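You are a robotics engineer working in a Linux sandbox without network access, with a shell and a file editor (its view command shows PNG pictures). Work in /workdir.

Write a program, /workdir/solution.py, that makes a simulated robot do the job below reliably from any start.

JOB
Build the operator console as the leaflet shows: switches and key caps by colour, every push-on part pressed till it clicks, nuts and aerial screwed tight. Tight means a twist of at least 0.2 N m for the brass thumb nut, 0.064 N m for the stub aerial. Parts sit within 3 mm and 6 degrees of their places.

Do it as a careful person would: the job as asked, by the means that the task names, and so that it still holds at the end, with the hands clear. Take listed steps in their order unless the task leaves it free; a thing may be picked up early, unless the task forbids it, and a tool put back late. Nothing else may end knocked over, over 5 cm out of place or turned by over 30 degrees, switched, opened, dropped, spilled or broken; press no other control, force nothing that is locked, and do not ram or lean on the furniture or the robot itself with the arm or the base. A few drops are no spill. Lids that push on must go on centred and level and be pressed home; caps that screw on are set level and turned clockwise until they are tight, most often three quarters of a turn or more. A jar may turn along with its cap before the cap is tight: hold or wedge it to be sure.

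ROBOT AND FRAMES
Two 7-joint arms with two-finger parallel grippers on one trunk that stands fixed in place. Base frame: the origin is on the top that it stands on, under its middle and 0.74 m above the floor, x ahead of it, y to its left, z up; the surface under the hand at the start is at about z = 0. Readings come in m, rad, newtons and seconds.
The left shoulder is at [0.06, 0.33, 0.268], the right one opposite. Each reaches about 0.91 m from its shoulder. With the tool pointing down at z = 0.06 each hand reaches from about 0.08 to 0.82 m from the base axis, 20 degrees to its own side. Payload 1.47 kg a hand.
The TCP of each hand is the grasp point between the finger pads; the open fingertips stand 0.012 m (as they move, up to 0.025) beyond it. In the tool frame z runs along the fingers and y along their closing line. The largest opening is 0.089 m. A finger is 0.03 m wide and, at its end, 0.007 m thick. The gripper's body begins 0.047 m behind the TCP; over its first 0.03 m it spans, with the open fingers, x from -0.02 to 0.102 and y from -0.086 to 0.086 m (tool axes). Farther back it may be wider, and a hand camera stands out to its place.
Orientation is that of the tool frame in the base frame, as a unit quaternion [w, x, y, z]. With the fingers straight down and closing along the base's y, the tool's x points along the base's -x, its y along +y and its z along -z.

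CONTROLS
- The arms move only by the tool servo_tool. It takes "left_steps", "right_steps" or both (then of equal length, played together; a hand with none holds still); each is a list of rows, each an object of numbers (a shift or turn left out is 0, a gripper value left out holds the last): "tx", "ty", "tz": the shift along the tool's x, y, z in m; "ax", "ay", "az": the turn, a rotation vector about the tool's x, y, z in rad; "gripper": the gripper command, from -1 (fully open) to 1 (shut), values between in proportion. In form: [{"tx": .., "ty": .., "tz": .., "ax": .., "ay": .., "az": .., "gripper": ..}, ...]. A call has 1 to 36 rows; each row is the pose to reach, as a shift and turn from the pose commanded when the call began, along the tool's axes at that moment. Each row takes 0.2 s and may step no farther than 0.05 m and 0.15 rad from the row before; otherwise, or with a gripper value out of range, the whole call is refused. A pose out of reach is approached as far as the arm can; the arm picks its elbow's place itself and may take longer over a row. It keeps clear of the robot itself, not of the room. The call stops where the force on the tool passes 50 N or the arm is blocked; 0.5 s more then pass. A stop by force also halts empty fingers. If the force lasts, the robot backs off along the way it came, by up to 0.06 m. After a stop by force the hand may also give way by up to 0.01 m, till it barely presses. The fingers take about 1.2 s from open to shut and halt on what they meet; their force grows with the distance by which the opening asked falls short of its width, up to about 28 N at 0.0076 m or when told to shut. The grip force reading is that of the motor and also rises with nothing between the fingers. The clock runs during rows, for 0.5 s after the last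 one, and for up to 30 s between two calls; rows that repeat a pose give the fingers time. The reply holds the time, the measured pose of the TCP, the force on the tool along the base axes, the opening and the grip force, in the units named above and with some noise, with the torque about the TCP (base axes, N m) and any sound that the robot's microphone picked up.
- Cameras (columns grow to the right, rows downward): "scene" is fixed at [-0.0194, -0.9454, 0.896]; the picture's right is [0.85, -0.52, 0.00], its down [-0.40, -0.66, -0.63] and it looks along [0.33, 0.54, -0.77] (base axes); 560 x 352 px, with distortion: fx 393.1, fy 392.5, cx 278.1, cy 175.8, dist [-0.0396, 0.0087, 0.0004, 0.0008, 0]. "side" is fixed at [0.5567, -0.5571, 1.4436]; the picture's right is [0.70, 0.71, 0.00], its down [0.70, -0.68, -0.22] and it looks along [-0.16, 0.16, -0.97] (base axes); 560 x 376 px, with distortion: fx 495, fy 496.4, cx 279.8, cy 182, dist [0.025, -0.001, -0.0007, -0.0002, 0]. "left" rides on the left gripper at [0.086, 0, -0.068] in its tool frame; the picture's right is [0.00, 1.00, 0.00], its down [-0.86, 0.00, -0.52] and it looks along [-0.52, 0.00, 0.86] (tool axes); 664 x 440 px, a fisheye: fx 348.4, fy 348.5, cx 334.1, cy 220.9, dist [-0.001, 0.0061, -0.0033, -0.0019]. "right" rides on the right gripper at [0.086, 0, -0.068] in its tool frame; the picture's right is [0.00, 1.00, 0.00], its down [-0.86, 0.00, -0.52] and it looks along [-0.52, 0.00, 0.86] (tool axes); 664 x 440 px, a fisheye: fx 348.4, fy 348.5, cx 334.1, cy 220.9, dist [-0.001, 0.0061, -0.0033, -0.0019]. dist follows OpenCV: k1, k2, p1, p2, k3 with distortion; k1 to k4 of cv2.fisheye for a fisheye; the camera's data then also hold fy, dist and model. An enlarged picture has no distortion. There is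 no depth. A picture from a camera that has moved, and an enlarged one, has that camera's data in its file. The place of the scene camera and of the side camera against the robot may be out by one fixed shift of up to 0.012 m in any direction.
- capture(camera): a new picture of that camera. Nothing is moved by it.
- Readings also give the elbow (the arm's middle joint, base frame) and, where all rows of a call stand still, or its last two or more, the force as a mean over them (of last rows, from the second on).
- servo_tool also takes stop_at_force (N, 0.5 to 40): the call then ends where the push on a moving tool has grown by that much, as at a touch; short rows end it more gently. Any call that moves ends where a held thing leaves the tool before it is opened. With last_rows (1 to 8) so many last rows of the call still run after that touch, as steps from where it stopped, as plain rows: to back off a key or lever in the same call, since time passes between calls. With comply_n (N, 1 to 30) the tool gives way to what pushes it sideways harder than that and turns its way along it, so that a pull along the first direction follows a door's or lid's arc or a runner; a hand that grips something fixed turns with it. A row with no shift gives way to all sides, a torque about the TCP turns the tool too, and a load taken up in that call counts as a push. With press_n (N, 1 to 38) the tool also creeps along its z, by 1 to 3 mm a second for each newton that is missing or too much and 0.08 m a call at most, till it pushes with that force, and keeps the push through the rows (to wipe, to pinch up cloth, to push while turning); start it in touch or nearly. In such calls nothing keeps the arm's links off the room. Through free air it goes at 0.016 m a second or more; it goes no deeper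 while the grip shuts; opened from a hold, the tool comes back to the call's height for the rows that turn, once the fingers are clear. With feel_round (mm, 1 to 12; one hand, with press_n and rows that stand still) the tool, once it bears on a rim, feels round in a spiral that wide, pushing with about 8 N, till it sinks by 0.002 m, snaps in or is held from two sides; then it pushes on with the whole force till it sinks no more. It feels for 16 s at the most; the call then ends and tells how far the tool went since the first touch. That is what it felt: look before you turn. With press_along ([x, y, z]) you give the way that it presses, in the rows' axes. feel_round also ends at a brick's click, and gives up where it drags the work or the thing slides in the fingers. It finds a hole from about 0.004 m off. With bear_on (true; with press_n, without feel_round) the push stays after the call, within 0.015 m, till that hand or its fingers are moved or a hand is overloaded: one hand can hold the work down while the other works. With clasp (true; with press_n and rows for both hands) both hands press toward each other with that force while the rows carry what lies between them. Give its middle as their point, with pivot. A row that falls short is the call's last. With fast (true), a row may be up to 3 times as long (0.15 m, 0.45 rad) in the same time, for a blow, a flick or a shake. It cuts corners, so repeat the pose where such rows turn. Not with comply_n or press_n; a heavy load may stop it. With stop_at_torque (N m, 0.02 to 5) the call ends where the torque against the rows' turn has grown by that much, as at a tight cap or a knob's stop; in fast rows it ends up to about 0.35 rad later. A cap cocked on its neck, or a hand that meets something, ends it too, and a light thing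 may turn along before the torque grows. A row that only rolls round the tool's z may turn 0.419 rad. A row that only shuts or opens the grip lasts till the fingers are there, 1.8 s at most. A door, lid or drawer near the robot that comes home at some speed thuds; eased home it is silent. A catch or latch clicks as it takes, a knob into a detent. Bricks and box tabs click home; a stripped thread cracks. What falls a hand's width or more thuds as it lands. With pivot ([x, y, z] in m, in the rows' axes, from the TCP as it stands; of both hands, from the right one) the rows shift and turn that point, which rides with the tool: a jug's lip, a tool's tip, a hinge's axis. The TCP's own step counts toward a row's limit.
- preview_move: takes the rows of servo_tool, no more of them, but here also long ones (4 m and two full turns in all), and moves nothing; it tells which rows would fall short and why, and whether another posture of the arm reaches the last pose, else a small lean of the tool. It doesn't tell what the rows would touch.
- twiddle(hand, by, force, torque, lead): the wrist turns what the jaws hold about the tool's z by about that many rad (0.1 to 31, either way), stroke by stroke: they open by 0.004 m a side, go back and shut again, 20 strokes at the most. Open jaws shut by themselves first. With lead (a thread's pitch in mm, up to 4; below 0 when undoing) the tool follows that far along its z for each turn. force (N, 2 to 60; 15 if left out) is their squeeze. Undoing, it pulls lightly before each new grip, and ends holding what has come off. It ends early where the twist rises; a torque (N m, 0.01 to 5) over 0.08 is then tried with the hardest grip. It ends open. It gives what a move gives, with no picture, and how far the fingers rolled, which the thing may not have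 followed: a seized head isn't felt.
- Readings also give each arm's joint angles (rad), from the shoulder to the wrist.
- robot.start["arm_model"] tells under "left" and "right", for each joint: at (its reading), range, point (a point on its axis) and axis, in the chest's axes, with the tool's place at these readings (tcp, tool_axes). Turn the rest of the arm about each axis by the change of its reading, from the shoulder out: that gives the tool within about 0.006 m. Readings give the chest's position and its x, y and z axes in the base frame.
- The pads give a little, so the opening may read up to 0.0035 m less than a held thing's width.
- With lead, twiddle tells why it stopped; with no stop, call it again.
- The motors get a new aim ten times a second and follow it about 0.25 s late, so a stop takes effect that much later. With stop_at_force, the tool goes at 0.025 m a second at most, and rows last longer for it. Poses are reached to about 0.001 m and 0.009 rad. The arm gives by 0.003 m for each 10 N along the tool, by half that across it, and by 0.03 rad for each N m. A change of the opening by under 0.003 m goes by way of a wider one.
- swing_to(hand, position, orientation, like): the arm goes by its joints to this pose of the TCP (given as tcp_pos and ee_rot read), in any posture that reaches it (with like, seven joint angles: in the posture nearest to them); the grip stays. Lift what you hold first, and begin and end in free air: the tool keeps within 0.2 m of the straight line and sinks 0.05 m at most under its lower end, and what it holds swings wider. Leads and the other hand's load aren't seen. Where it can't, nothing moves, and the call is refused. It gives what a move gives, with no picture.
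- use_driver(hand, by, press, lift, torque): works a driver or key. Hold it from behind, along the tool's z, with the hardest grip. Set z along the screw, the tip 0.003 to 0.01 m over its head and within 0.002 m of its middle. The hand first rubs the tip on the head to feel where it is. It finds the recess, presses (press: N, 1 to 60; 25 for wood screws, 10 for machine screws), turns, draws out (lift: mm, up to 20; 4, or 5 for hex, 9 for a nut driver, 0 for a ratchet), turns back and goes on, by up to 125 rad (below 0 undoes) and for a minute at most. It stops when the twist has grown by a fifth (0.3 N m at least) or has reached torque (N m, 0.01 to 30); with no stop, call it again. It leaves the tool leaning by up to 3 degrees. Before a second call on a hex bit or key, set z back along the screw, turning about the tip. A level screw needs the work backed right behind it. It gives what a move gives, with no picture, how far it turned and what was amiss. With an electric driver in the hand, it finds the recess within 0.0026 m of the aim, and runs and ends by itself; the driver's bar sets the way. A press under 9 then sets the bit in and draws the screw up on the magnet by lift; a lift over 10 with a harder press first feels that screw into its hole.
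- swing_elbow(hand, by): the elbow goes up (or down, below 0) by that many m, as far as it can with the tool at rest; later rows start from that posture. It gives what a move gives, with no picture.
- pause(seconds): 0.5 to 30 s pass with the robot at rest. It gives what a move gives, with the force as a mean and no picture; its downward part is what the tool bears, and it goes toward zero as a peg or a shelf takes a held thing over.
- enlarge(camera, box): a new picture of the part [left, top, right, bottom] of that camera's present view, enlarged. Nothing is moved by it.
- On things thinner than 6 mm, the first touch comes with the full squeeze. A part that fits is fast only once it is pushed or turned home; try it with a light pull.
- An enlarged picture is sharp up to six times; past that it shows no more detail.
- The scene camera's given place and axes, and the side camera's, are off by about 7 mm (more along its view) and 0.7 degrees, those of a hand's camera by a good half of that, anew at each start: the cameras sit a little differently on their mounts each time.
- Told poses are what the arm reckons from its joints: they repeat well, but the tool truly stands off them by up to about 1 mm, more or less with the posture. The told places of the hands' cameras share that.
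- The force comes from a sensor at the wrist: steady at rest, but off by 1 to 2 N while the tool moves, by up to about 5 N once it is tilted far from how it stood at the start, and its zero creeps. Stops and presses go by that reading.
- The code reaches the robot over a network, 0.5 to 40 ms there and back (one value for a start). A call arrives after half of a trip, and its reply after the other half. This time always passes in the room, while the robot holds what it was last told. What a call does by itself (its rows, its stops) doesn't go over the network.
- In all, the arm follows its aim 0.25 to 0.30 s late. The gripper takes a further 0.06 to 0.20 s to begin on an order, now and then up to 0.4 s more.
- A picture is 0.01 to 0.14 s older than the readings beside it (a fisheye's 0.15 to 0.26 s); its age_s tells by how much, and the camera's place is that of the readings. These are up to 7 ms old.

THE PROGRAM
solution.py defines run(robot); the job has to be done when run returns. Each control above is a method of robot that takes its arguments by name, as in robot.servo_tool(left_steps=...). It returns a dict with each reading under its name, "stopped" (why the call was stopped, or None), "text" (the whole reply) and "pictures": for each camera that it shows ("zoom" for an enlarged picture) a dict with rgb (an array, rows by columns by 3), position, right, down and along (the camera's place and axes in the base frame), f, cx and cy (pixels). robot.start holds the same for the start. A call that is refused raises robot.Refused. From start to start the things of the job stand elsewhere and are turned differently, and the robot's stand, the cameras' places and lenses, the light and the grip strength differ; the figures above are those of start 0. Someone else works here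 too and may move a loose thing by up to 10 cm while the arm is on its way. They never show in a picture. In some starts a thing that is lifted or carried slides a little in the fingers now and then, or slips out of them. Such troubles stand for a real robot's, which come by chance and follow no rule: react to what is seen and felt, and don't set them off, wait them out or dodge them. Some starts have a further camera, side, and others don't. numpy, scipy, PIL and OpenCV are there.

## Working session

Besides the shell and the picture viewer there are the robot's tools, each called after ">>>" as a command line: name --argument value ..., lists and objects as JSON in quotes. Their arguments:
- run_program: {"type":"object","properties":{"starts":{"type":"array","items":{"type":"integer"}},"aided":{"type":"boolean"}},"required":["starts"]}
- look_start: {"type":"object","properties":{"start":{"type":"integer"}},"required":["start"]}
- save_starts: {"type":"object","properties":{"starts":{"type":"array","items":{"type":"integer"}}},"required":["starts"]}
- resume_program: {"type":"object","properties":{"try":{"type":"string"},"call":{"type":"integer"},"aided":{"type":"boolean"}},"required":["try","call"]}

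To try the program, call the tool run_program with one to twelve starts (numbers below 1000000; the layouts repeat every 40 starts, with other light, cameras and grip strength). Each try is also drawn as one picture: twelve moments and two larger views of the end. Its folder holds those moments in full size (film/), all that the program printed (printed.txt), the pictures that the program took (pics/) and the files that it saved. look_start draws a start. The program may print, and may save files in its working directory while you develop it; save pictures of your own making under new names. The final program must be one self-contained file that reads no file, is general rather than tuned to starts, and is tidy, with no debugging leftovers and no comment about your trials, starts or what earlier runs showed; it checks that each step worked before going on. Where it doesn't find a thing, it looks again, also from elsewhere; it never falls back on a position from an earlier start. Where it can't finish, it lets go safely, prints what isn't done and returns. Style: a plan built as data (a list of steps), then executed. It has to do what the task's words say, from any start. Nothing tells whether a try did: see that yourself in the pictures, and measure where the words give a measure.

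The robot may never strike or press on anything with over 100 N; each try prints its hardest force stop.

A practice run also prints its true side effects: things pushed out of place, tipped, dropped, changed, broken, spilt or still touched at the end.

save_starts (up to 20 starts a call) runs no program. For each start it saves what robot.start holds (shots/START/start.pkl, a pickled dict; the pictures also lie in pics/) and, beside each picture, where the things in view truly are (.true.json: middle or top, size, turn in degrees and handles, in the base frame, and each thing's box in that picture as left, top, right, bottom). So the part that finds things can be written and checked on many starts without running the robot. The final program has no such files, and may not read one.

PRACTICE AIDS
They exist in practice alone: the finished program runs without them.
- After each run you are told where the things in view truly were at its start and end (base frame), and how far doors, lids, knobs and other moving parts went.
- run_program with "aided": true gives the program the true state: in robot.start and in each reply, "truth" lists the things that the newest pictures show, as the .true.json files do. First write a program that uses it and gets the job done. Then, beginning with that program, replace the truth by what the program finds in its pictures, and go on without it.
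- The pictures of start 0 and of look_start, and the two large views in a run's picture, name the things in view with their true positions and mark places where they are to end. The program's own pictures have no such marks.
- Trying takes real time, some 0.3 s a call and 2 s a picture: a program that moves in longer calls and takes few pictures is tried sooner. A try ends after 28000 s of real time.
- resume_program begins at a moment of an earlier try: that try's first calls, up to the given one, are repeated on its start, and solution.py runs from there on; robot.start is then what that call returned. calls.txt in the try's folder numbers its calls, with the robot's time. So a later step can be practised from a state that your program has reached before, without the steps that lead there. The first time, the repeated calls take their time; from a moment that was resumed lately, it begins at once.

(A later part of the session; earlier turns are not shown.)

```bash
cd /workdir; cat src/b_vision.py
```

```text
# ------------------------------------------------------------------------------ vision

def level(shift, turn):
    """How far the pose of a thing that stands level may be off: x, y, z and three turns."""
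    return [shift, shift, 1e-5, 1e-5, 1e-5, turn]


ON_BENCH = level(0.01, 0.15)
ASKEW = [0.01, 0.01, 0.02, 0.15, 0.15, 0.15]


def fingertip_reach(opening):
    """How far the fingertips stand beyond the TCP; the fingers swing on 55 mm links."""
    return np.sqrt(0.055 ** 2 - ((opening - 0.018) / 2) ** 2) - 0.030


def finger_solids(opening):
    tip, half = fingertip_reach(opening) / MM, opening / MM / 2
    return [Solid('black', (tip - back, tip - front), (31, thick), (0, side * (half + thick / 2)))
            for side in (1, -1) for front, back, thick in ((0, 14, 7.5), (14, 45, 16))]


class View:
    """An enlarged picture of a hand camera, with the camera's place corrected by its mount."""

    def __init__(self, picture, tool, opening, lens):
        self.image = cv2.GaussianBlur(picture['rgb'].astype(np.float32), (0, 0), 0.8)
        self.focal, self.centre = picture['f'], np.array([picture['cx'], picture['cy']])
        self.lens, self.tool = lens, tool
        self.fingers = finger_solids(opening), tool

    @property
    def camera(self):
        return self.tool @ self.lens.mount

    @property
    def eye(self):
        return self.camera[:3, 3]

    def pixels(self, points):
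        local = apply(inv(self.camera), points)
        return local[..., :2] / np.maximum(local[..., 2:], 1e-3) * self.focal + self.centre

    def rays(self, pixels):
        return np.c_[(pixels - self.centre) / self.focal, np.ones(len(pixels))] @ self.camera[:3, :3].T

    def colours(self, pixels):
        pixels = pixels.astype(np.float32)
        return cv2.remap(self.image, pixels[..., 0], pixels[..., 1], cv2.INTER_LINEAR,
                         borderMode=cv2.BORDER_REPLICATE) / self.lens.grey

    def frames(self, pixels, border=5):
        return ((pixels > border) & (pixels < np.array(self.image.shape[1::-1]) - border)).all(1)

    def sees(self, points, screens=(), border=5):
        """Which of the points lie in the picture, hidden by neither fingers nor screens."""
        inside = self.frames(self.pixels(points), border)
        inside[inside] = cast([self.fingers, *screens], self.eye, points[inside] - self.eye)[0] > 1
        return inside


class Lens:
    """What is known of a hand camera: its place on the tool and how it sees the bench's grey."""
    TILT = np.radians(31.15)
    NOMINAL = np.array([[0, -np.cos(TILT), -np.sin(TILT), 0.0866], [1, 0, 0, 0],
                        [0, -np.sin(TILT), np.cos(TILT), -0.0684], [0, 0, 0, 1]])

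    def __init__(self):
        self.mount = self.NOMINAL
        self.grey = np.full(3, 100.0)


def features(colours):
    """Lightness and two hue channels; a change of light mostly just shifts the first."""
    red, green, blue = np.moveaxis(np.asarray(colours), -1, 0)
    total = red + green + blue + 0.4
    return np.stack([np.log(total), 3 * (red - green) / total, 3 * (green - blue) / total],
                    -1).astype(np.float32)


def grid(middle, half, pitch, height=0.0):
    """A level square of points about a middle."""
    offsets = np.arange(-round(half / pitch), round(half / pitch) + 1) * pitch
    x, y = np.meshgrid(middle[0] + offsets, middle[1] + offsets, indexing='ij')
    return np.stack([x, y, 0 * x + height], -1)


def render(scene, eye, points, rim):
    """The features that a scene shows on a grid of points, and a mask that ends a rim past it."""
    rays, pitch = points.reshape(-1, 3) - eye, norm(points[0, 1] - points[0, 0])
    depth, colours = cast(scene, eye, rays)
    heights = np.maximum(eye[2] + rays[:, 2] * depth, 0).reshape(points.shape[:2])
    sunk = np.maximum(cv2.GaussianBlur(heights, (0, 0), 0.005 / pitch) - heights, 0)
    shadow = 1 - 0.45 * np.tanh(sunk / 0.004)
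    picture = cv2.GaussianBlur(colours.reshape(points.shape) * shadow[..., None], (0, 0), 0.7)
    away = cv2.distanceTransform((heights == 0).astype(np.uint8), cv2.DIST_L2, 3) * pitch
    return features(picture), (away <= rim).astype(np.float32)


def likeness(seen, pattern, mask):
    """How well the pattern agrees with what is seen, for each shift: 1 is perfect."""
    def gather(image, kernel):
        return cv2.matchTemplate(image, kernel, cv2.TM_CCORR)

    count, weight = mask.sum(), mask[..., None]
    pattern = (pattern - (pattern * weight).sum((0, 1)) / count) * weight
    spread = gather((seen ** 2).sum(-1), mask)
    spread -= sum(gather(channel, mask) ** 2 for channel in cv2.split(seen)) / count
    return 2 * gather(seen, pattern) / (spread + (pattern ** 2).sum())


def resemblance(view, spot, name, slack=0.0):
    """The pose near a spot in which a small part best explains the picture."""
    kind, pitch, height = KINDS[name], 0.00125, spot[2] + 0.015
    half = kind.widths.max() / 2
    slack = round(max(slack, half + 0.005) / pitch)
    points = grid(spot, half + 0.02, pitch, height)
    wider = grid(spot, (len(points) // 2 + slack) * pitch, pitch, height)
    seen, best = features(view.colours(view.pixels(wider))), Thing(name, pose(*spot), 0)
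    for yaw in np.arange(0, 2 * np.pi / kind.turns - 0.01, np.pi / 10) if kind.turns else [0]:
        scores = likeness(seen, *render([(kind.solids, pose(*spot, yaw))], view.eye, points, 0.007))
        if scores.max() > best.score:
            shift = (np.array(np.unravel_index(scores.argmax(), scores.shape)) - slack) * pitch
            best = Thing(name, pose(*shift) @ pose(*spot, yaw), float(scores.max()))
        if scores.max() < 0.25 and kind.turns > 1:
            break
    return best


def recognise(view, spot, screens, names=SMALL_PARTS):
    """The small part whose colours and edges agree best with the picture near a spot."""
    found = sorted((resemblance(view, spot, name) for name in names), key=lambda t: -t.score)
    for rank, thing in enumerate(found):
        agreed = 0
        if rank < 3 and thing.score > max(0.27, found[0].score - 0.2):
            thing.place, agreed = align([view], [thing.body], ON_BENCH, 0.003, 0.0015, screens)
        thing.score *= agreed * (0.9 if thing.kind.tipped else 1)
    return max(found, key=lambda thing: thing.score)


def novelty(view, thing, scene):
    """How much of what the scene leaves unexplained in the picture is explained by the thing."""
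    points = grid(thing.middle, 0.045, 0.00125, thing.middle[2] + 0.015)
    seen, mask = features(view.colours(view.pixels(points))), render([thing.body], view.eye, points, 0.007)[1]
    without, along = (max(likeness(seen, render(bodies, view.eye, points, 0)[0], mask).item(), 0)
                      for bodies in ([view.fingers, *scene], [view.fingers, *scene, thing.body]))
    return (along - without) / (1 - without)


def striking_spots(view, middle, half):
    """Places just over the bench that are more coloured, lighter or far darker than their surroundings."""
    points = grid(middle, half, 0.002, 0.015)
    colours = view.colours(view.pixels(points))
    around = cv2.medianBlur(np.clip(colours * 100, 0, 255).astype(np.uint8), 45) / 100
    change = features(colours) - features(around)
    vivid = norm(change[..., 1:], axis=-1) + 1.5 * np.maximum(change[..., 0], 0)
    dark = 2 * np.maximum(-change[..., 0] - 0.55, 0)
    contrast = cv2.GaussianBlur(np.minimum(vivid + dark, 1), (0, 0), 3)
    return points[(contrast > 0.12) & (contrast == cv2.dilate(contrast, np.ones((13, 13))))]


def mosaic(views, middle, half, pitch, height):
    """The bench from straight above, each place taken from the view that was nearest over it."""
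    points = grid(middle, half, pitch, height)
    colours, nearest = np.ones(points.shape, np.float32), np.full(points.shape[:2], np.inf)
    for view in views:
        away = norm(points - view.eye, axis=-1)
        use = view.sees(points.reshape(-1, 3)).reshape(away.shape) & (away < nearest)
        colours[use], nearest[use] = view.colours(view.pixels(points))[use], away[use]
    return points, cv2.GaussianBlur(features(colours), (0, 0), 1.0)


def guesses(name, points, seen, yaws, allowed, stress):
    """The likeliest distinct poses of a large thing in a mosaic, with the channels stressed."""
    pitch = norm(points[0, 1] - points[0, 0])
    half = norm(KINDS[name].solids[0].walls[0][0]) + 0.025
    cells = grid((0, 0), half, pitch / 2)
    pattern, mask = render([(KINDS[name].solids, np.eye(4))], np.array([0, 0, 9.0]), cells, 0.02)
    radius, found = len(mask) // 4, []
    pattern = cv2.GaussianBlur(pattern, (0, 0), 2.5) * np.float32(stress)
    seen = np.pad(seen, [(radius, radius)] * 2 + [(0, 0)], mode='edge') * np.float32(stress)
    for yaw in yaws:
        turn = cv2.getRotationMatrix2D((len(mask) // 2,) * 2, np.degrees(yaw), 0.5)
        turn[:, 2] += radius - len(mask) // 2
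        turned = (cv2.warpAffine(image, turn, (2 * radius + 1,) * 2) for image in (pattern, mask))
        scores = likeness(seen, *turned) * allowed
        spot = points.reshape(-1, 3)[scores.argmax()]
        found.append(Thing(name, pose(*spot, yaw), float(scores.max())))
    distinct = []
    for thing in sorted(found, key=lambda thing: -thing.score):
        steps = [step_of(inv(other.place) @ thing.place) for other in distinct]
        if all(norm(step[:2]) > 0.04 or abs(step[5]) > 0.4 for step in steps):
            distinct.append(thing)
    return distinct[:4]


def leaflet_pose(views, guess):
    """The pose near the guess in which the leaflet's face has paper inside its outline and none outside."""
    up = np.array([0, 0.503, 0.864])
    rim = [([x, -0.097, 0], up) for x in np.linspace(-0.2, 0.2, 12)]
    rim += [([side * 0.211, -0.097, 0] + up * height, np.array([-side, 0, 0]))
            for side in (1, -1) for height in np.linspace(0.015, 0.15, 6)]
    probes = np.array([[point + side * depth * inward for point, inward in rim for depth in (0.003, 0.009, 0.027)]
                       for side in (1, -1)])
    papers = [cv2.morphologyEx(np.clip((view.image / view.lens.grey).mean(-1), 1.1, 1.6), cv2.MORPH_CLOSE,
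                               np.ones((21, 21))) for view in views]
    for pitch, across in ((0.016, 0.016), (0.004, 0.012), (0.0015, 0.002)):
        places = np.array([guess @ pose(x * across, y * pitch, 0, turn * 3 * pitch)
                           for x in range(-9, 10) for y in range(-6, 7) for turn in range(-4, 5)])
        points = np.einsum('pij,skj->spki', places[:, :3, :3], probes) + places[:, None, :3, 3]
        scores = np.zeros(len(places))
        for view, paper in zip(views, papers):
            pixels = view.pixels(points).reshape(-1, 2)
            shown = view.frames(pixels).reshape(points.shape[:3]).all(0)
            columns, rows = np.clip(pixels, 0, np.array(paper.shape[::-1]) - 1).astype(int).T
            scores += (np.subtract(*paper[rows, columns].reshape(points.shape[:3])) * shown).mean(1)
        guess = places[scores.argmax()]
    return guess


def expected_edges(view, bodies, others, gap):
    """Visible edge points of the bodies, with their pixels, normals and steps in colour."""
    points, directions = [], []
    for solids, place in bodies:
        for solid in solids:
            local, ways = solid.outline(apply(inv(place), view.eye), gap)
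            points.append(apply(place, local))
            directions.append(ways @ place[:3, :3].T)
    points, directions = np.vstack(points), np.vstack(directions)
    pixels, depth = view.pixels(points), apply(inv(view.camera), points)[:, 2]
    along = (view.pixels(points + 1e-4 * directions) - pixels) * (depth / view.focal / 1e-4)[:, None]
    keep = view.frames(pixels) & (norm(along, axis=1) > 0.25)
    points, pixels, depth, along = points[keep], pixels[keep], depth[keep], along[keep]
    normals = along[:, ::-1] * [-1, 1] / norm(along, axis=1)[:, None]
    aside = normals * (0.00025 * view.focal / depth)[:, None]
    sides = np.vstack([pixels - aside, pixels + aside])
    met, colours = cast([*bodies, *others, view.fingers], view.eye, view.rays(sides))
    colours[np.isinf(met)] = 0.75
    steps = np.subtract(*np.split(stress_hue(colours), 2)[::-1])
    keep = (np.abs(np.minimum(*np.split(met, 2)) - depth) < 0.004) & (norm(steps, axis=1) > 0.17)
    return points[keep], pixels[keep], normals[keep], steps[keep]


def stress_hue(colours):
    return colours - 0.6 * colours.mean(-1, keepdims=True)


def find_edges(view, pixels, normals, steps, reach):
    """How far along its normal each edge truly lies (in pixels), and whether it was seen."""
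    offsets = np.arange(-np.ceil(reach) - 2, np.ceil(reach) + 3)
    lines = pixels[:, None] + offsets[:, None] * normals[:, None]
    along = normals[:, None, ::-1] * [1.5, -1.5]
    profile = stress_hue(sum(view.colours(lines + side * along) for side in (-1, 0, 1)) / 3)
    slope = np.einsum('nkc,nc->nk', profile[:, 2:] - profile[:, :-2], steps)
    slope /= 2 * (steps ** 2).sum(1)[:, None]
    before, middle, after = slope[:, :-2], slope[:, 1:-1], slope[:, 2:]
    peaks = middle * (middle >= before) * (middle > after) * (middle > 0.04)
    best = (peaks * np.exp(-0.5 * (offsets[2:-2] / reach) ** 2)).argmax(1)
    at = np.arange(len(best)), best
    between = (before - after)[at] / np.minimum(2 * (before + after - 2 * middle)[at], -1e-9)
    return offsets[2:-2][best] + np.clip(between, -0.5, 0.5), peaks[at] > 0


def align(views, bodies, spread, reach, gap, others=(), mount_spread=None):
    """Fits the bodies, as one rigid whole, to the edges in the views.

    The spreads tell how far the first body's pose (and the camera's mount, which is then
    corrected too) may be off. Returns its pose and the share of edges that agree.
    """
    anchor, agreed = bodies[0][1], 0.0
    bodies = [(solids, inv(anchor) @ place) for solids, place in bodies]
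    prior = np.r_[spread, np.full(6, 1e-7) if mount_spread is None else mount_spread] ** -2.0
    total = np.zeros(12)
    for span in np.geomspace(reach, 0.0006, 5):
        placed, rows = [(solids, anchor @ place) for solids, place in bodies], []
        for view in views:
            points, pixels, normals, steps = expected_edges(view, placed, others, gap)
            if len(points) == 0:
                continue
            seen = apply(inv(view.camera), points)
            scale = view.focal / seen[:, 2]
            window = max(1.5, span * np.median(scale))
            offsets, found = find_edges(view, pixels, normals, steps, window)
            pull = np.c_[normals, -(normals * seen[:, :2]).sum(1) / seen[:, 2]] * scale[:, None]
            drag = pull @ view.camera[:3, :3].T @ anchor[:3, :3]
            rows.append(np.c_[drag, np.cross(apply(inv(anchor), points), drag), -pull,
                              -np.cross(seen, pull), offsets, found, 0 * offsets + window,
                              min(1, 100 / len(points)) / (1 + (0.0002 * scale) ** 2)])
        if not rows:
            return anchor, 0.0
        rates, (offsets, found, window, trust) = np.vstack(rows)[:, :12], np.vstack(rows)[:, 12:].T
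        change = np.zeros(12)
        for narrowing in np.arange(1.5, 6):
            error = (offsets - rates @ change) / np.maximum(0.6, window / narrowing)
            weights = trust * found / (1 + error ** 2) ** 2
            change = np.linalg.solve(rates.T @ (rates * weights[:, None]) + np.diag(prior),
                                     rates.T @ (weights * offsets) - prior * total)
        total += change
        anchor = anchor @ nudge(change[:6])
        if mount_spread is not None:
            views[0].lens.mount = views[0].lens.mount @ nudge(change[6:])
        agreed = np.mean(found * (np.abs(offsets - rates @ change) < np.maximum(1.5, 0.8 * window)))
    return anchor, agreed
```

```bash
cd /workdir; cat src/c_hand.py src/d_bench.py
```

```text
# ------------------------------------------------------------------------------ the hands
# A stance is (x, y, z, heading, pitch) of the TCP. At pitch 0 the fingers point straight down;
# they close across the heading, and the camera looks along it.

WIDEST = 0.0887
FINGER_HALF = 0.0155    # half the width of a finger
SHOULDER_HEIGHT, UPPER_ARM, FOREARM = 0.268, 0.298, 0.351
ARM_GIVE = 0.0003       # metres for each newton along the tool
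LOOK_ANGLE = 0.36       # between the fingers and the middle of the camera's free view


class Mishap(Exception):
    """Something did not go as it should; the step is tried again."""


class Loss(Mishap):
    """A part is no longer where it was."""

    def __init__(self, thing):
        super().__init__(f'the {thing.part} is no longer where it was')
        self.thing = thing


class Impasse(Exception):
    """The job cannot be carried on."""


def tools_at(stances):
    stances = np.atleast_2d(stances)
    tools = np.tile(np.eye(4), (len(stances), 1, 1))
    tools[:, :3, :3] = Rotation.from_euler('ZY', stances[:, 3:] + [0, np.pi]).as_matrix()
    tools[:, :3, 3] = stances[:, :3]
    return tools


def tool_at(stance):
    return tools_at(stance)[0]


def stance_of(tool):
    heading = np.arctan2(-tool[0, 1], tool[1, 1])
    lean = tool[:2, 2] @ [np.cos(heading), np.sin(heading)]
    return np.r_[tool[:3, 3], heading, np.arctan2(-lean, -tool[2, 2])]


def raised(stance, by):
    return stance + [0, 0, by, 0, 0]


def vantage(point, distance, heading, pitch):
    """The stance from which the camera has the point in the middle of its free view."""
    tool = tool_at([0, 0, 0, heading, pitch])
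    sight = tool[:3, :3] @ [-np.sin(LOOK_ANGLE), 0, np.cos(LOOK_ANGLE)]
    return np.r_[point - distance * sight - apply(tool, Lens.NOMINAL[:3, 3]), heading, pitch]


def hand_spheres(opening):
    """Spheres (x, y, z, radius, in the tool frame) that cover the gripper and its camera."""
    tip, half = fingertip_reach(opening) / MM, opening / MM / 2
    finger = [(x, half + 3.6, tip - back, 3.7) for x in (-12, -6, 0, 6, 12) for back in (3.6, 11)]
    finger += [(x, half + 6.5, tip - back, 6.5) for x in (-9, 9) for back in (22, 33)]
    finger += [(x, half + 11.5, tip - back, 5) for x in (-3, 3) for back in (13, 20)]
    finger += [(0, half + 9, tip - 30, 9)]
    finger += [(0, half + 14, tip - 52, 15), (0, half + 27, tip - 76, 16)]
    finger += [(0, 26, z, 28) for z in (-72, -105, -135)]
    body = [(0, 0, -72, 28), (0, 0, -150, 42), (0, 0, -185, 52), (0, 0, -245, 45),
            (-36, 0, -100, 29), (92, 0, -83, 21), (60, 0, -105, 12)]
    return np.vstack([finger, np.multiply(finger, [1, -1, 1, 1]), body]) * MM


def load_spheres(name, held):
    """Spheres (in the tool frame) that cover a held part."""
    kind = KINDS[name]
    half = kind.size[:2] / 2
    radius = 0.006 if kind.large else norm(half) if kind.turns else half[0]
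    points = [(0, 0, radius)]
    if kind.large:
        points = [(x, y, 0.003) for x in np.linspace(-half[0], half[0], 15)
                  for y in np.linspace(-half[1], half[1], 9)]
    return np.c_[apply(held, points), np.full(len(points), radius)]


class Hand:
    """One arm with its gripper and camera."""

    def __init__(self, robot, name):
        self.robot, self.name, self.reading = robot, name, robot.start
        self.side = 1 if name == 'left' else -1
        self.shoulder = np.array([0.06, 0.33 * self.side])
        self.lens = Lens()
        self.fisheye = robot.capture(camera=name)['pictures'][name]
        self.aim = self.tool
        self.load = None        # the held part, with its pose in the tool frame
        self.span = 0.0         # the opening with which it was taken
        self.clicked = False
        self.rest = self.perch(0.5)

    def perch(self, reach):
        """A stance high up at the arm's own side, out of the other's way."""
        outward = 1.2 * self.side
        return np.r_[self.shoulder + reach * np.array([np.cos(outward), np.sin(outward)]), 0.36, outward + np.pi, 0]

    def read(self, key):
        return np.array(self.reading[f'{self.name}_{key}'])

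    @property
    def tool(self):
        tool = pose(*self.read('tcp_pos'))
        tool[:3, :3] = Rotation.from_quat(np.roll(self.read('ee_rot'), -1)).as_matrix()
        return tool

    @property
    def stance(self):
        return stance_of(self.aim)

    @property
    def opening(self):
        return float(self.read('gripper_width'))

    @property
    def resting(self):
        return norm(self.aim[:3, 3] - self.rest[:3]) < 0.02

    @property
    def contorted(self):
        """Whether the upper arm has rolled too far for the elbow to be swung back."""
        return abs(self.read('joint angles')[2]) > QUARTER

    @property
    def miss(self):
        """How far the tool is from where it was sent."""
        return step_of(inv(self.aim) @ self.tool)

    def bearing(self, places):
        offset = np.asarray(places)[..., :2] - self.shoulder
        return np.arctan2(offset[..., 1], offset[..., 0])

    def twist(self, stances):
        """About how far the last joint is from the middle of its range."""
        return wrap(stances[..., 3] - self.bearing(stances) - np.pi)

    def wrists(self, tools):
        """Where the forearm ends, from the shoulder, for each pose of the tool."""
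        heads = tools[:, :3] @ [0, 0, -0.25, 1] - [*self.shoulder, SHOULDER_HEIGHT]
        inward = np.cross(np.cross([0, 0, 1], heads), tools[:, :3, 2])
        return heads + 0.076 * inward / norm(inward, axis=1, keepdims=True)

    def reach_to_spare(self, stances):
        """How far the worst of the stances is from stretching or folding the arm, or meeting the other."""
        stances = np.atleast_2d(stances)
        if np.abs(self.twist(stances)).max() > 2.75:
            return -1.0
        span = norm(self.wrists(tools_at(stances)), axis=1)
        apart = norm(stances[:, :2] - self.shoulder * [1, -1], axis=1)
        return min(span.min() - 0.104, 0.64 - span.max(), apart.min() - 0.18)

    def spheres(self, stances, opening, load):
        """For each stance the centres, and the radii, of spheres that cover forearm, hand and load."""
        tools, local = tools_at(stances), hand_spheres(opening)
        if load:
            local = np.vstack([local, load_spheres(load.name, load.place)])
        centres = np.einsum('sij,kj->ski', tools[:, :3, :3], local[:, :3]) + tools[:, None, :3, 3]
        wrists = self.wrists(tools)
        span = norm(wrists, axis=1, keepdims=True)
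        along = (UPPER_ARM ** 2 - FOREARM ** 2 + span ** 2) / (2 * span)
        upward = [0, 0, 1] - wrists * wrists[:, 2:] / span ** 2
        upward *= np.sqrt(np.maximum(UPPER_ARM ** 2 - along ** 2, 0)) / norm(upward, axis=1, keepdims=True)
        forearms = np.linspace(wrists, wrists * along / span + upward, 7, axis=1)[:, :4]
        return (np.hstack([centres, forearms + [*self.shoulder, SHOULDER_HEIGHT]]),
                np.r_[local[:, 3], 0.055, 0.048, 0.048, 0.048])

    def between(self, stances, shift=0.04, turn=0.13):
        """Stances along straight lines through the given ones, never past the wrist's stop."""
        path = [stances[0]]
        for goal in stances[1:]:
            start = path[-1]
            swept = wrap(self.bearing(goal) - self.bearing(start)) + self.twist(goal) - self.twist(start)
            change = np.r_[goal[:3] - start[:3], swept, goal[4] - start[4]]
            count = int(max(norm(change[:3]) / shift, norm(change[3:]) / turn)) + 1
            path += [start + change * (i + 1) / count for i in range(count)]
        return np.array(path[1:])

    def rows(self, path):
        rows, turn = [], np.zeros(3)
        for tool in tools_at(path):
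            shift, short = np.split(step_of(inv(self.aim) @ tool), 2)
            # Past half a turn the rotation vector has to go on the long way round.
            ways = np.outer(1 + np.array([0, -1, 1]) * 2 * np.pi / (norm(short) + 1e-12), short)
            turn = ways[norm(ways - turn, axis=1).argmin()]
            rows.append(dict(zip(('tx', 'ty', 'tz', 'ax', 'ay', 'az'), np.r_[shift, turn].tolist())))
        return rows

    def can_follow(self, stances):
        path = self.between([self.stance, *stances], 0.15, 0.5)
        preview = self.robot.preview_move(**{f'{self.name}_steps': self.rows(path[:22])})
        return 'fall short' not in preview['text']

    def servo(self, rows, **options):
        self.reading = self.robot.servo_tool(**{f'{self.name}_steps': rows}, **options)
        self.clicked |= bool(re.search(r'^heard.*(snap|click)', self.reading['text'], re.MULTILINE))
        if self.load and self.opening < 0.7 * self.span:
            lost, self.aim = Thing(self.load.name, self.tool @ self.load.place), self.tool
            self.let_go(self.span - self.opening + 0.006)
            raise Loss(lost)

    def follow(self, stances, shift=0.04, **options):
        """Moves through the stances; returns False if something stopped the hand."""
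        path = self.between([self.stance, *stances], shift)
        for part in np.array_split(path, len(path) // 20 + 1):
            self.servo(self.rows([*part, part[-1]]), **options)
            self.aim = tool_at(part[-1])
            if not self.reading['stopped'] and norm(self.miss[:3]) > 0.0012:
                self.servo([{}])
            if self.reading['stopped'] or norm(self.miss[:3]) > 0.005:
                self.aim = self.tool
                return False
            # Rows count from the commanded pose, which the arm misses by a little each time.
            self.aim = self.aim @ nudge(0.3 * self.miss)
        return True

    def move(self, *stances, **options):
        if not self.follow(stances, **options):
            raise Mishap(f'the {self.name} hand was stopped on its way')

    def settle(self, stance):
        """Moves to the stance, and makes up for what the arm misses it by."""
        for _ in range(4):
            self.move(stance, shift=0.01)
            self.aim = self.tool
            if norm(self.aim[:2, 3] - stance[:2]) < 0.0003:
                break

    def swing_home(self):
        """Goes to rest by the joints, into the arm's usual posture."""
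        for stance in map(self.perch, (0.42, 0.5, 0.35, 0.56)):
            turn = Rotation.from_matrix(tool_at(stance)[:3, :3])
            with suppress(self.robot.Refused):
                self.reading = self.robot.swing_to(hand=self.name, position=stance[:3].tolist(),
                                                   orientation=np.roll(turn.as_quat(), 1).tolist(),
                                                   like=[-1.2, 0, 0, 1.9, 0, 1.3, 0])
                self.aim = self.tool
                self.move(self.rest)
                break
        if not self.resting:
            raise Mishap(f'the {self.name} hand found no way to its rest')

    def lift_elbow(self):
        """Keeps the elbow from drifting out of the arm's usual posture."""
        if abs(np.sin(self.read('joint angles')[1:3]).prod()) > 0.2 and not self.contorted:
            with suppress(self.robot.Refused):
                self.reading = self.robot.swing_elbow(hand=self.name, by=0.3)
                self.aim = self.tool

    def set_jaws(self, opening):
        if abs(opening - self.opening) > 0.002:
            self.servo([dict(gripper=float(np.clip(1 - 2 * opening / WIDEST, -1, 1)))])

    def let_go(self, play):
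        self.load = None
        self.set_jaws(self.opening + play)

    def press(self, force, **options):
        """Pushes straight down with the force, till there is a click or the hand sinks no more."""
        for _ in range(4):
            height = self.tool[2, 3]
            down = (self.aim[:3, :3].T @ [0, 0, -1]).tolist()
            self.servo([{}] * 6, press_n=force, press_along=down, **options)
            self.aim = pose(0, 0, -ARM_GIVE * max(self.read('ft_force')[2], 0)) @ self.tool
            if options or self.clicked or height - self.tool[2, 3] < 0.0008:
                break

    def ease_off(self):
        self.follow([stance_of(self.tool)])

    def turn(self, angle, lead, torque):
        """Screws by strokes; returns how far the fingers rolled and whether the torque was reached."""
        self.reading = self.robot.twiddle(hand=self.name, by=angle, force=15, torque=torque, lead=lead)
        self.aim = self.tool
        rolled = re.search(r'fingers rolled: (-?[\d.]+)', self.reading['text'])
        return abs(float(rolled[1])) if rolled else 0.0, 'torque' in (self.reading['stopped'] or '')

    def look(self, point, radius):
        """An enlarged picture of what lies within the radius of the point."""
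        self.reading = self.robot.pause(seconds=0.5)
        x, y, z = apply(inv(self.tool @ self.lens.mount), point)
        focal, aside = self.fisheye['f'], np.hypot(x, y) + 1e-9
        middle = focal * np.arctan2(aside, z) * np.array([x, y]) / aside
        middle += self.fisheye['cx'], self.fisheye['cy']
        half, size = min(focal * np.arctan2(radius, norm([x, y, z])), 185), self.fisheye['rgb'].shape[1::-1]
        middle = np.clip(middle, half, np.array(size) - half)
        box = np.r_[middle - half, middle + half].astype(int).tolist()
        picture = self.robot.enlarge(camera=self.name, box=box)['pictures']['zoom']
        # The camera's axes are told more finely than the tool's.
        axes = np.c_[picture['right'], picture['down'], picture['along']] @ Lens.NOMINAL[:3, :3].T
        tool = self.tool
        tool[:3, :3] = Rotation.from_matrix(axes).as_matrix()
        return View(picture, tool, self.opening, self.lens)


# ------------------------------------------------------------------------------ the bench

ROBOT_FEET = [Solid('white', (0, 210), 112, (60, y)) for y in (-330, 330)] + [
    Solid('white', (0, 20), 132, (60, y)) for y in (-330, 330)] + [Solid('black', (0, 600), 110)]
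WALL = [Solid('white', (0, 900), (3000, 200), (0, 555))]       # from where the shell first stands
SURE_ENOUGH = 0.3       # the least score with which a sighting counts as a part
QUITE_SURE = 0.45


class Bench:
    """What is known to stand where."""

    def __init__(self):
        self.shell = None
        self.fitted = [Thing('shell', np.eye(4))]       # the console, in the shell's frame
        self.things = []        # loose parts, and whatever else must not be touched
        self.fixtures = [(ROBOT_FEET, np.eye(4))]

    @property
    def deck(self):
        """The uppermost large part of the console."""
        return [part for part in self.fitted if part.kind.large][-1]

    def named(self, part):
        """The sightings of a loose part, the likeliest first; amid clutter they are less likely."""
        def likelihood(thing):
            amid = any(other.name == 'clutter' for other in self.near(thing.middle, 0.13))
            return thing.score - 0.2 * (amid and thing.score < 0.65)

        return sorted((thing for thing in self.things if thing.part == part), key=likelihood, reverse=True)

    def near(self, point, radius):
        """The small things within the radius of the point."""
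        return [thing for thing in self.things
                if not thing.kind.large and norm(thing.middle[:2] - point[:2]) < radius]

    def on_seat(self, step):
        """The sightings of the step's part at its seat."""
        return [thing for thing in self.near((self.shell.place @ step.place)[:3, 3], 0.012) if thing.part == step.part]

    def forget(self, things):
        self.things = [thing for thing in self.things if thing not in things]

    def console(self, without=None):
        return [(part.kind.solids, self.shell.place @ part.place)
                for part in self.fitted if part is not without]

    def screens(self):
        """The large things, which can hide small ones."""
        scene = self.fixtures[:1] + [thing.body for thing in self.things if thing.kind.large]
        return scene + [body for body, part in zip(self.console(), self.fitted) if part.kind.large]

    def backdrop(self):
        """All that is known well enough to be expected in a picture."""
        return self.console() + [thing.body for thing in self.things if thing.kind.large or thing.score > QUITE_SURE]

    def scene(self, without=None):
        scene = self.fixtures + [thing.body for thing in self.things if thing is not without]
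        return scene + (self.console() if self.shell else [])

    def clearances(self, centres, radii, without=None):
        """For each set of spheres, the least gap between them and everything on the bench."""
        radii = np.broadcast_to(radii, centres.shape[:2])
        # The spheres of the arm, which are the large ones, keep well off the bench itself too.
        gaps = np.where(radii > 0.04, np.minimum(centres[..., 2] - radii - 0.02, 0.03), 0.03)
        for solids, place in self.scene(without):
            local = apply(inv(place), centres)
            for solid in solids:
                near = local[..., 2] - radii < solid.top + 0.03
                if near.any():
                    gaps[near] = np.minimum(gaps[near], solid.distance(local[near]) - radii[near])
        return gaps.min(1)

    def floor_at(self, point):
        """The spot of the console or bench on which something dropped over the point would land."""
        depth, _ = cast(self.console(), np.r_[point[:2], 1], np.array([[0, 0, -1.0]]))
        return np.r_[point[:2], max(1 - depth[0], 0)]

    def find_large(self, name, views, near=None, height=0.0, spread=ON_BENCH):
        """Searches a mosaic of the views for a large thing; None if it is not there."""
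        points, seen = mosaic(views, (0.38, -0.17), 0.8, 0.004, height + 0.005)
        points, seen = points[100:-100] - [0, 0, 0.005], seen[100:-100]
        yaws, allowed = np.arange(0, 2 * np.pi, 0.1) if KINDS[name].turns else [0], 1
        if near is not None:
            allowed = norm(points - near, axis=-1) < 0.3
        elif self.shell:
            allowed = norm(points - self.shell.middle, axis=-1) < 0.72
        # Glare can make the board lighter than the bench, so it is sought by its hue.
        found = guesses(name, points, seen, yaws, allowed, (name != 'board', 1, 1))
        for thing in found:
            nearest = min(views, key=lambda view: norm(view.eye - thing.middle))
            thing.place, agreed = align([nearest], [thing.body], spread, 0.012, 0.005)
            thing.score *= 0.4 if name == 'ball' else agreed
        best = max(found, key=lambda thing: thing.score)
        return best if best.score > 0.2 else None

    def note_large(self, views):
        for name in ('ball', 'board', 'plate'):
            if all(part.name != name for part in self.fitted) and (thing := self.find_large(name, views)):
                self.forget(self.named(name))
                self.things.append(thing)

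    def note_fallen(self, view, name):
        """Notes a large part if the view shows it, be it flat on the bench or askew on something."""
        flat = self.find_large(name, [view])
        found = [flat, *(self.find_large(name, [view], None, height, ASKEW) for height in (0.01, 0.035))]
        trace('fallen', *[_d(t) + str(step_of(t.place)[2:5].round(3)) for t in found if t], view=view, bodies=[t.body for t in found if t])
        for thing in filter(None, found[1:]):
            thing.stray = True
        found = [*filter(None, found), *self.named(name)]
        self.forget(self.named(name))
        self.things += sorted(found, key=lambda thing: thing.score - 0.15 * thing.stray)[-1:]

    def note_leaflet(self, views):
        """Finds the leaflet, which stands behind the shell in the arms' way."""
        leaflet = Thing('leaflet', self.shell.place @ pose(0.02, 0.3))
        views = sorted(views, key=lambda view: norm(view.eye - leaflet.middle))[:4]
        leaflet.place = leaflet_pose(views, leaflet.place)
        leaflet.place, leaflet.score = align(views, [leaflet.body], ON_BENCH, 0.004, 0.005)
        self.forget(self.named('leaflet'))
        self.things.append(leaflet)
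        return leaflet

    def note(self, thing):
        """Takes a sighting in, unless a surer one claims the same spot."""
        rivals = [other for other in self.near(thing.middle, 0.03) if 'clutter' in (thing.name, other.name)
                  or norm(other.middle - thing.middle) < 0.018]
        if all(other.score < thing.score for other in rivals):
            self.forget(rivals)
            self.things.append(thing)

    def scan(self, view, middle, half):
        """Notes the small things that the view shows on the bench."""
        spots = striking_spots(view, middle, half)
        spots = spots[view.sees(spots, self.screens(), 15)]
        for solids, place in self.screens():
            spots = spots[self.apart(solids, place, spots)]
        for spot in spots[norm(spots - self.shell.middle, axis=1) < 0.72]:
            thing = recognise(view, spot * [1, 1, 0], self.screens())
            if thing.score < SURE_ENOUGH:
                colour = view.colours(view.pixels(spot[None, None]))[0, 0]
                if norm(features(colour)[1:]) < 0.45 and colour.mean() < 1.45:
                    continue
                thing = Thing('clutter', pose(*spot[:2]), 0)
            self.note(thing)

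    def comb(self, view, part, middle, half):
        """Notes a stray part if the view shows it, any way up, on the bench or on the console."""
        tiles = [self.floor_at(tile) for tile in grid(middle, half, 0.05).reshape(-1, 3)]
        found = [resemblance(view, tile, name, 0.03) for tile in tiles for name in attitudes(part)]
        sightings = []
        for thing in sorted(found, key=lambda thing: -thing.score)[:25]:
            thing = resemblance(view, self.floor_at(thing.middle), thing.name)
            if view.sees(thing.middle[None], border=15)[0]:
                thing.place, agreed = align([view], [thing.body], ON_BENCH, 0.003, 0.0015, self.screens())
                thing.score = agreed * novelty(view, thing, self.backdrop())
                sightings.append(thing)
        trace('comb', *map(_d, sorted(sightings, key=lambda thing: -thing.score)[:6]), view=view, bodies=[t.body for t in sorted(sightings, key=lambda thing: -thing.score)[:1]])
        best = max(sightings, key=lambda thing: thing.score, default=None)
        if best and best.score > 0.2:
            best.stray = True
            self.note(best)

    def review(self, view, middle, half):
        """Lets a close view overrule what was known of the small things that it shows."""
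        known = self.near(middle, half)
        spots = np.array([thing.middle + [0, 0, 0.01] for thing in known]).reshape(-1, 3)
        for thing, shown in zip(known, view.sees(spots, self.screens(), 60)):
            if shown:
                self.forget([thing])
                if thing.name != 'clutter' and (again := self.confirm(view, thing)):
                    self.things.append(again)
        self.scan(view, middle, half)

    def confirm(self, view, thing):
        """The small part as the view shows it near its known place; None if it is not there."""
        seen = recognise(view, thing.middle, self.screens(), attitudes(thing.part))
        if seen.score < 0.5 and not thing.stray:
            seen = max(seen, recognise(view, thing.middle, self.screens()), key=lambda seen: seen.score)
        if thing.stray and seen.score * novelty(view, seen, self.backdrop()) < 0.1:
            return None
        seen.stray = thing.stray
        return seen if seen.part == thing.part and seen.score > SURE_ENOUGH / 2 else None

    @staticmethod
    def apart(solids, place, spots):
        """Which of the spots are not over or right beside the solids' footprint."""
        local = apply(inv(place), spots) * [1, 1, 0]
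        return np.all([solid.distance(local + [0, 0, solid.low[2]]) > 0.008 for solid in solids], 0)
```

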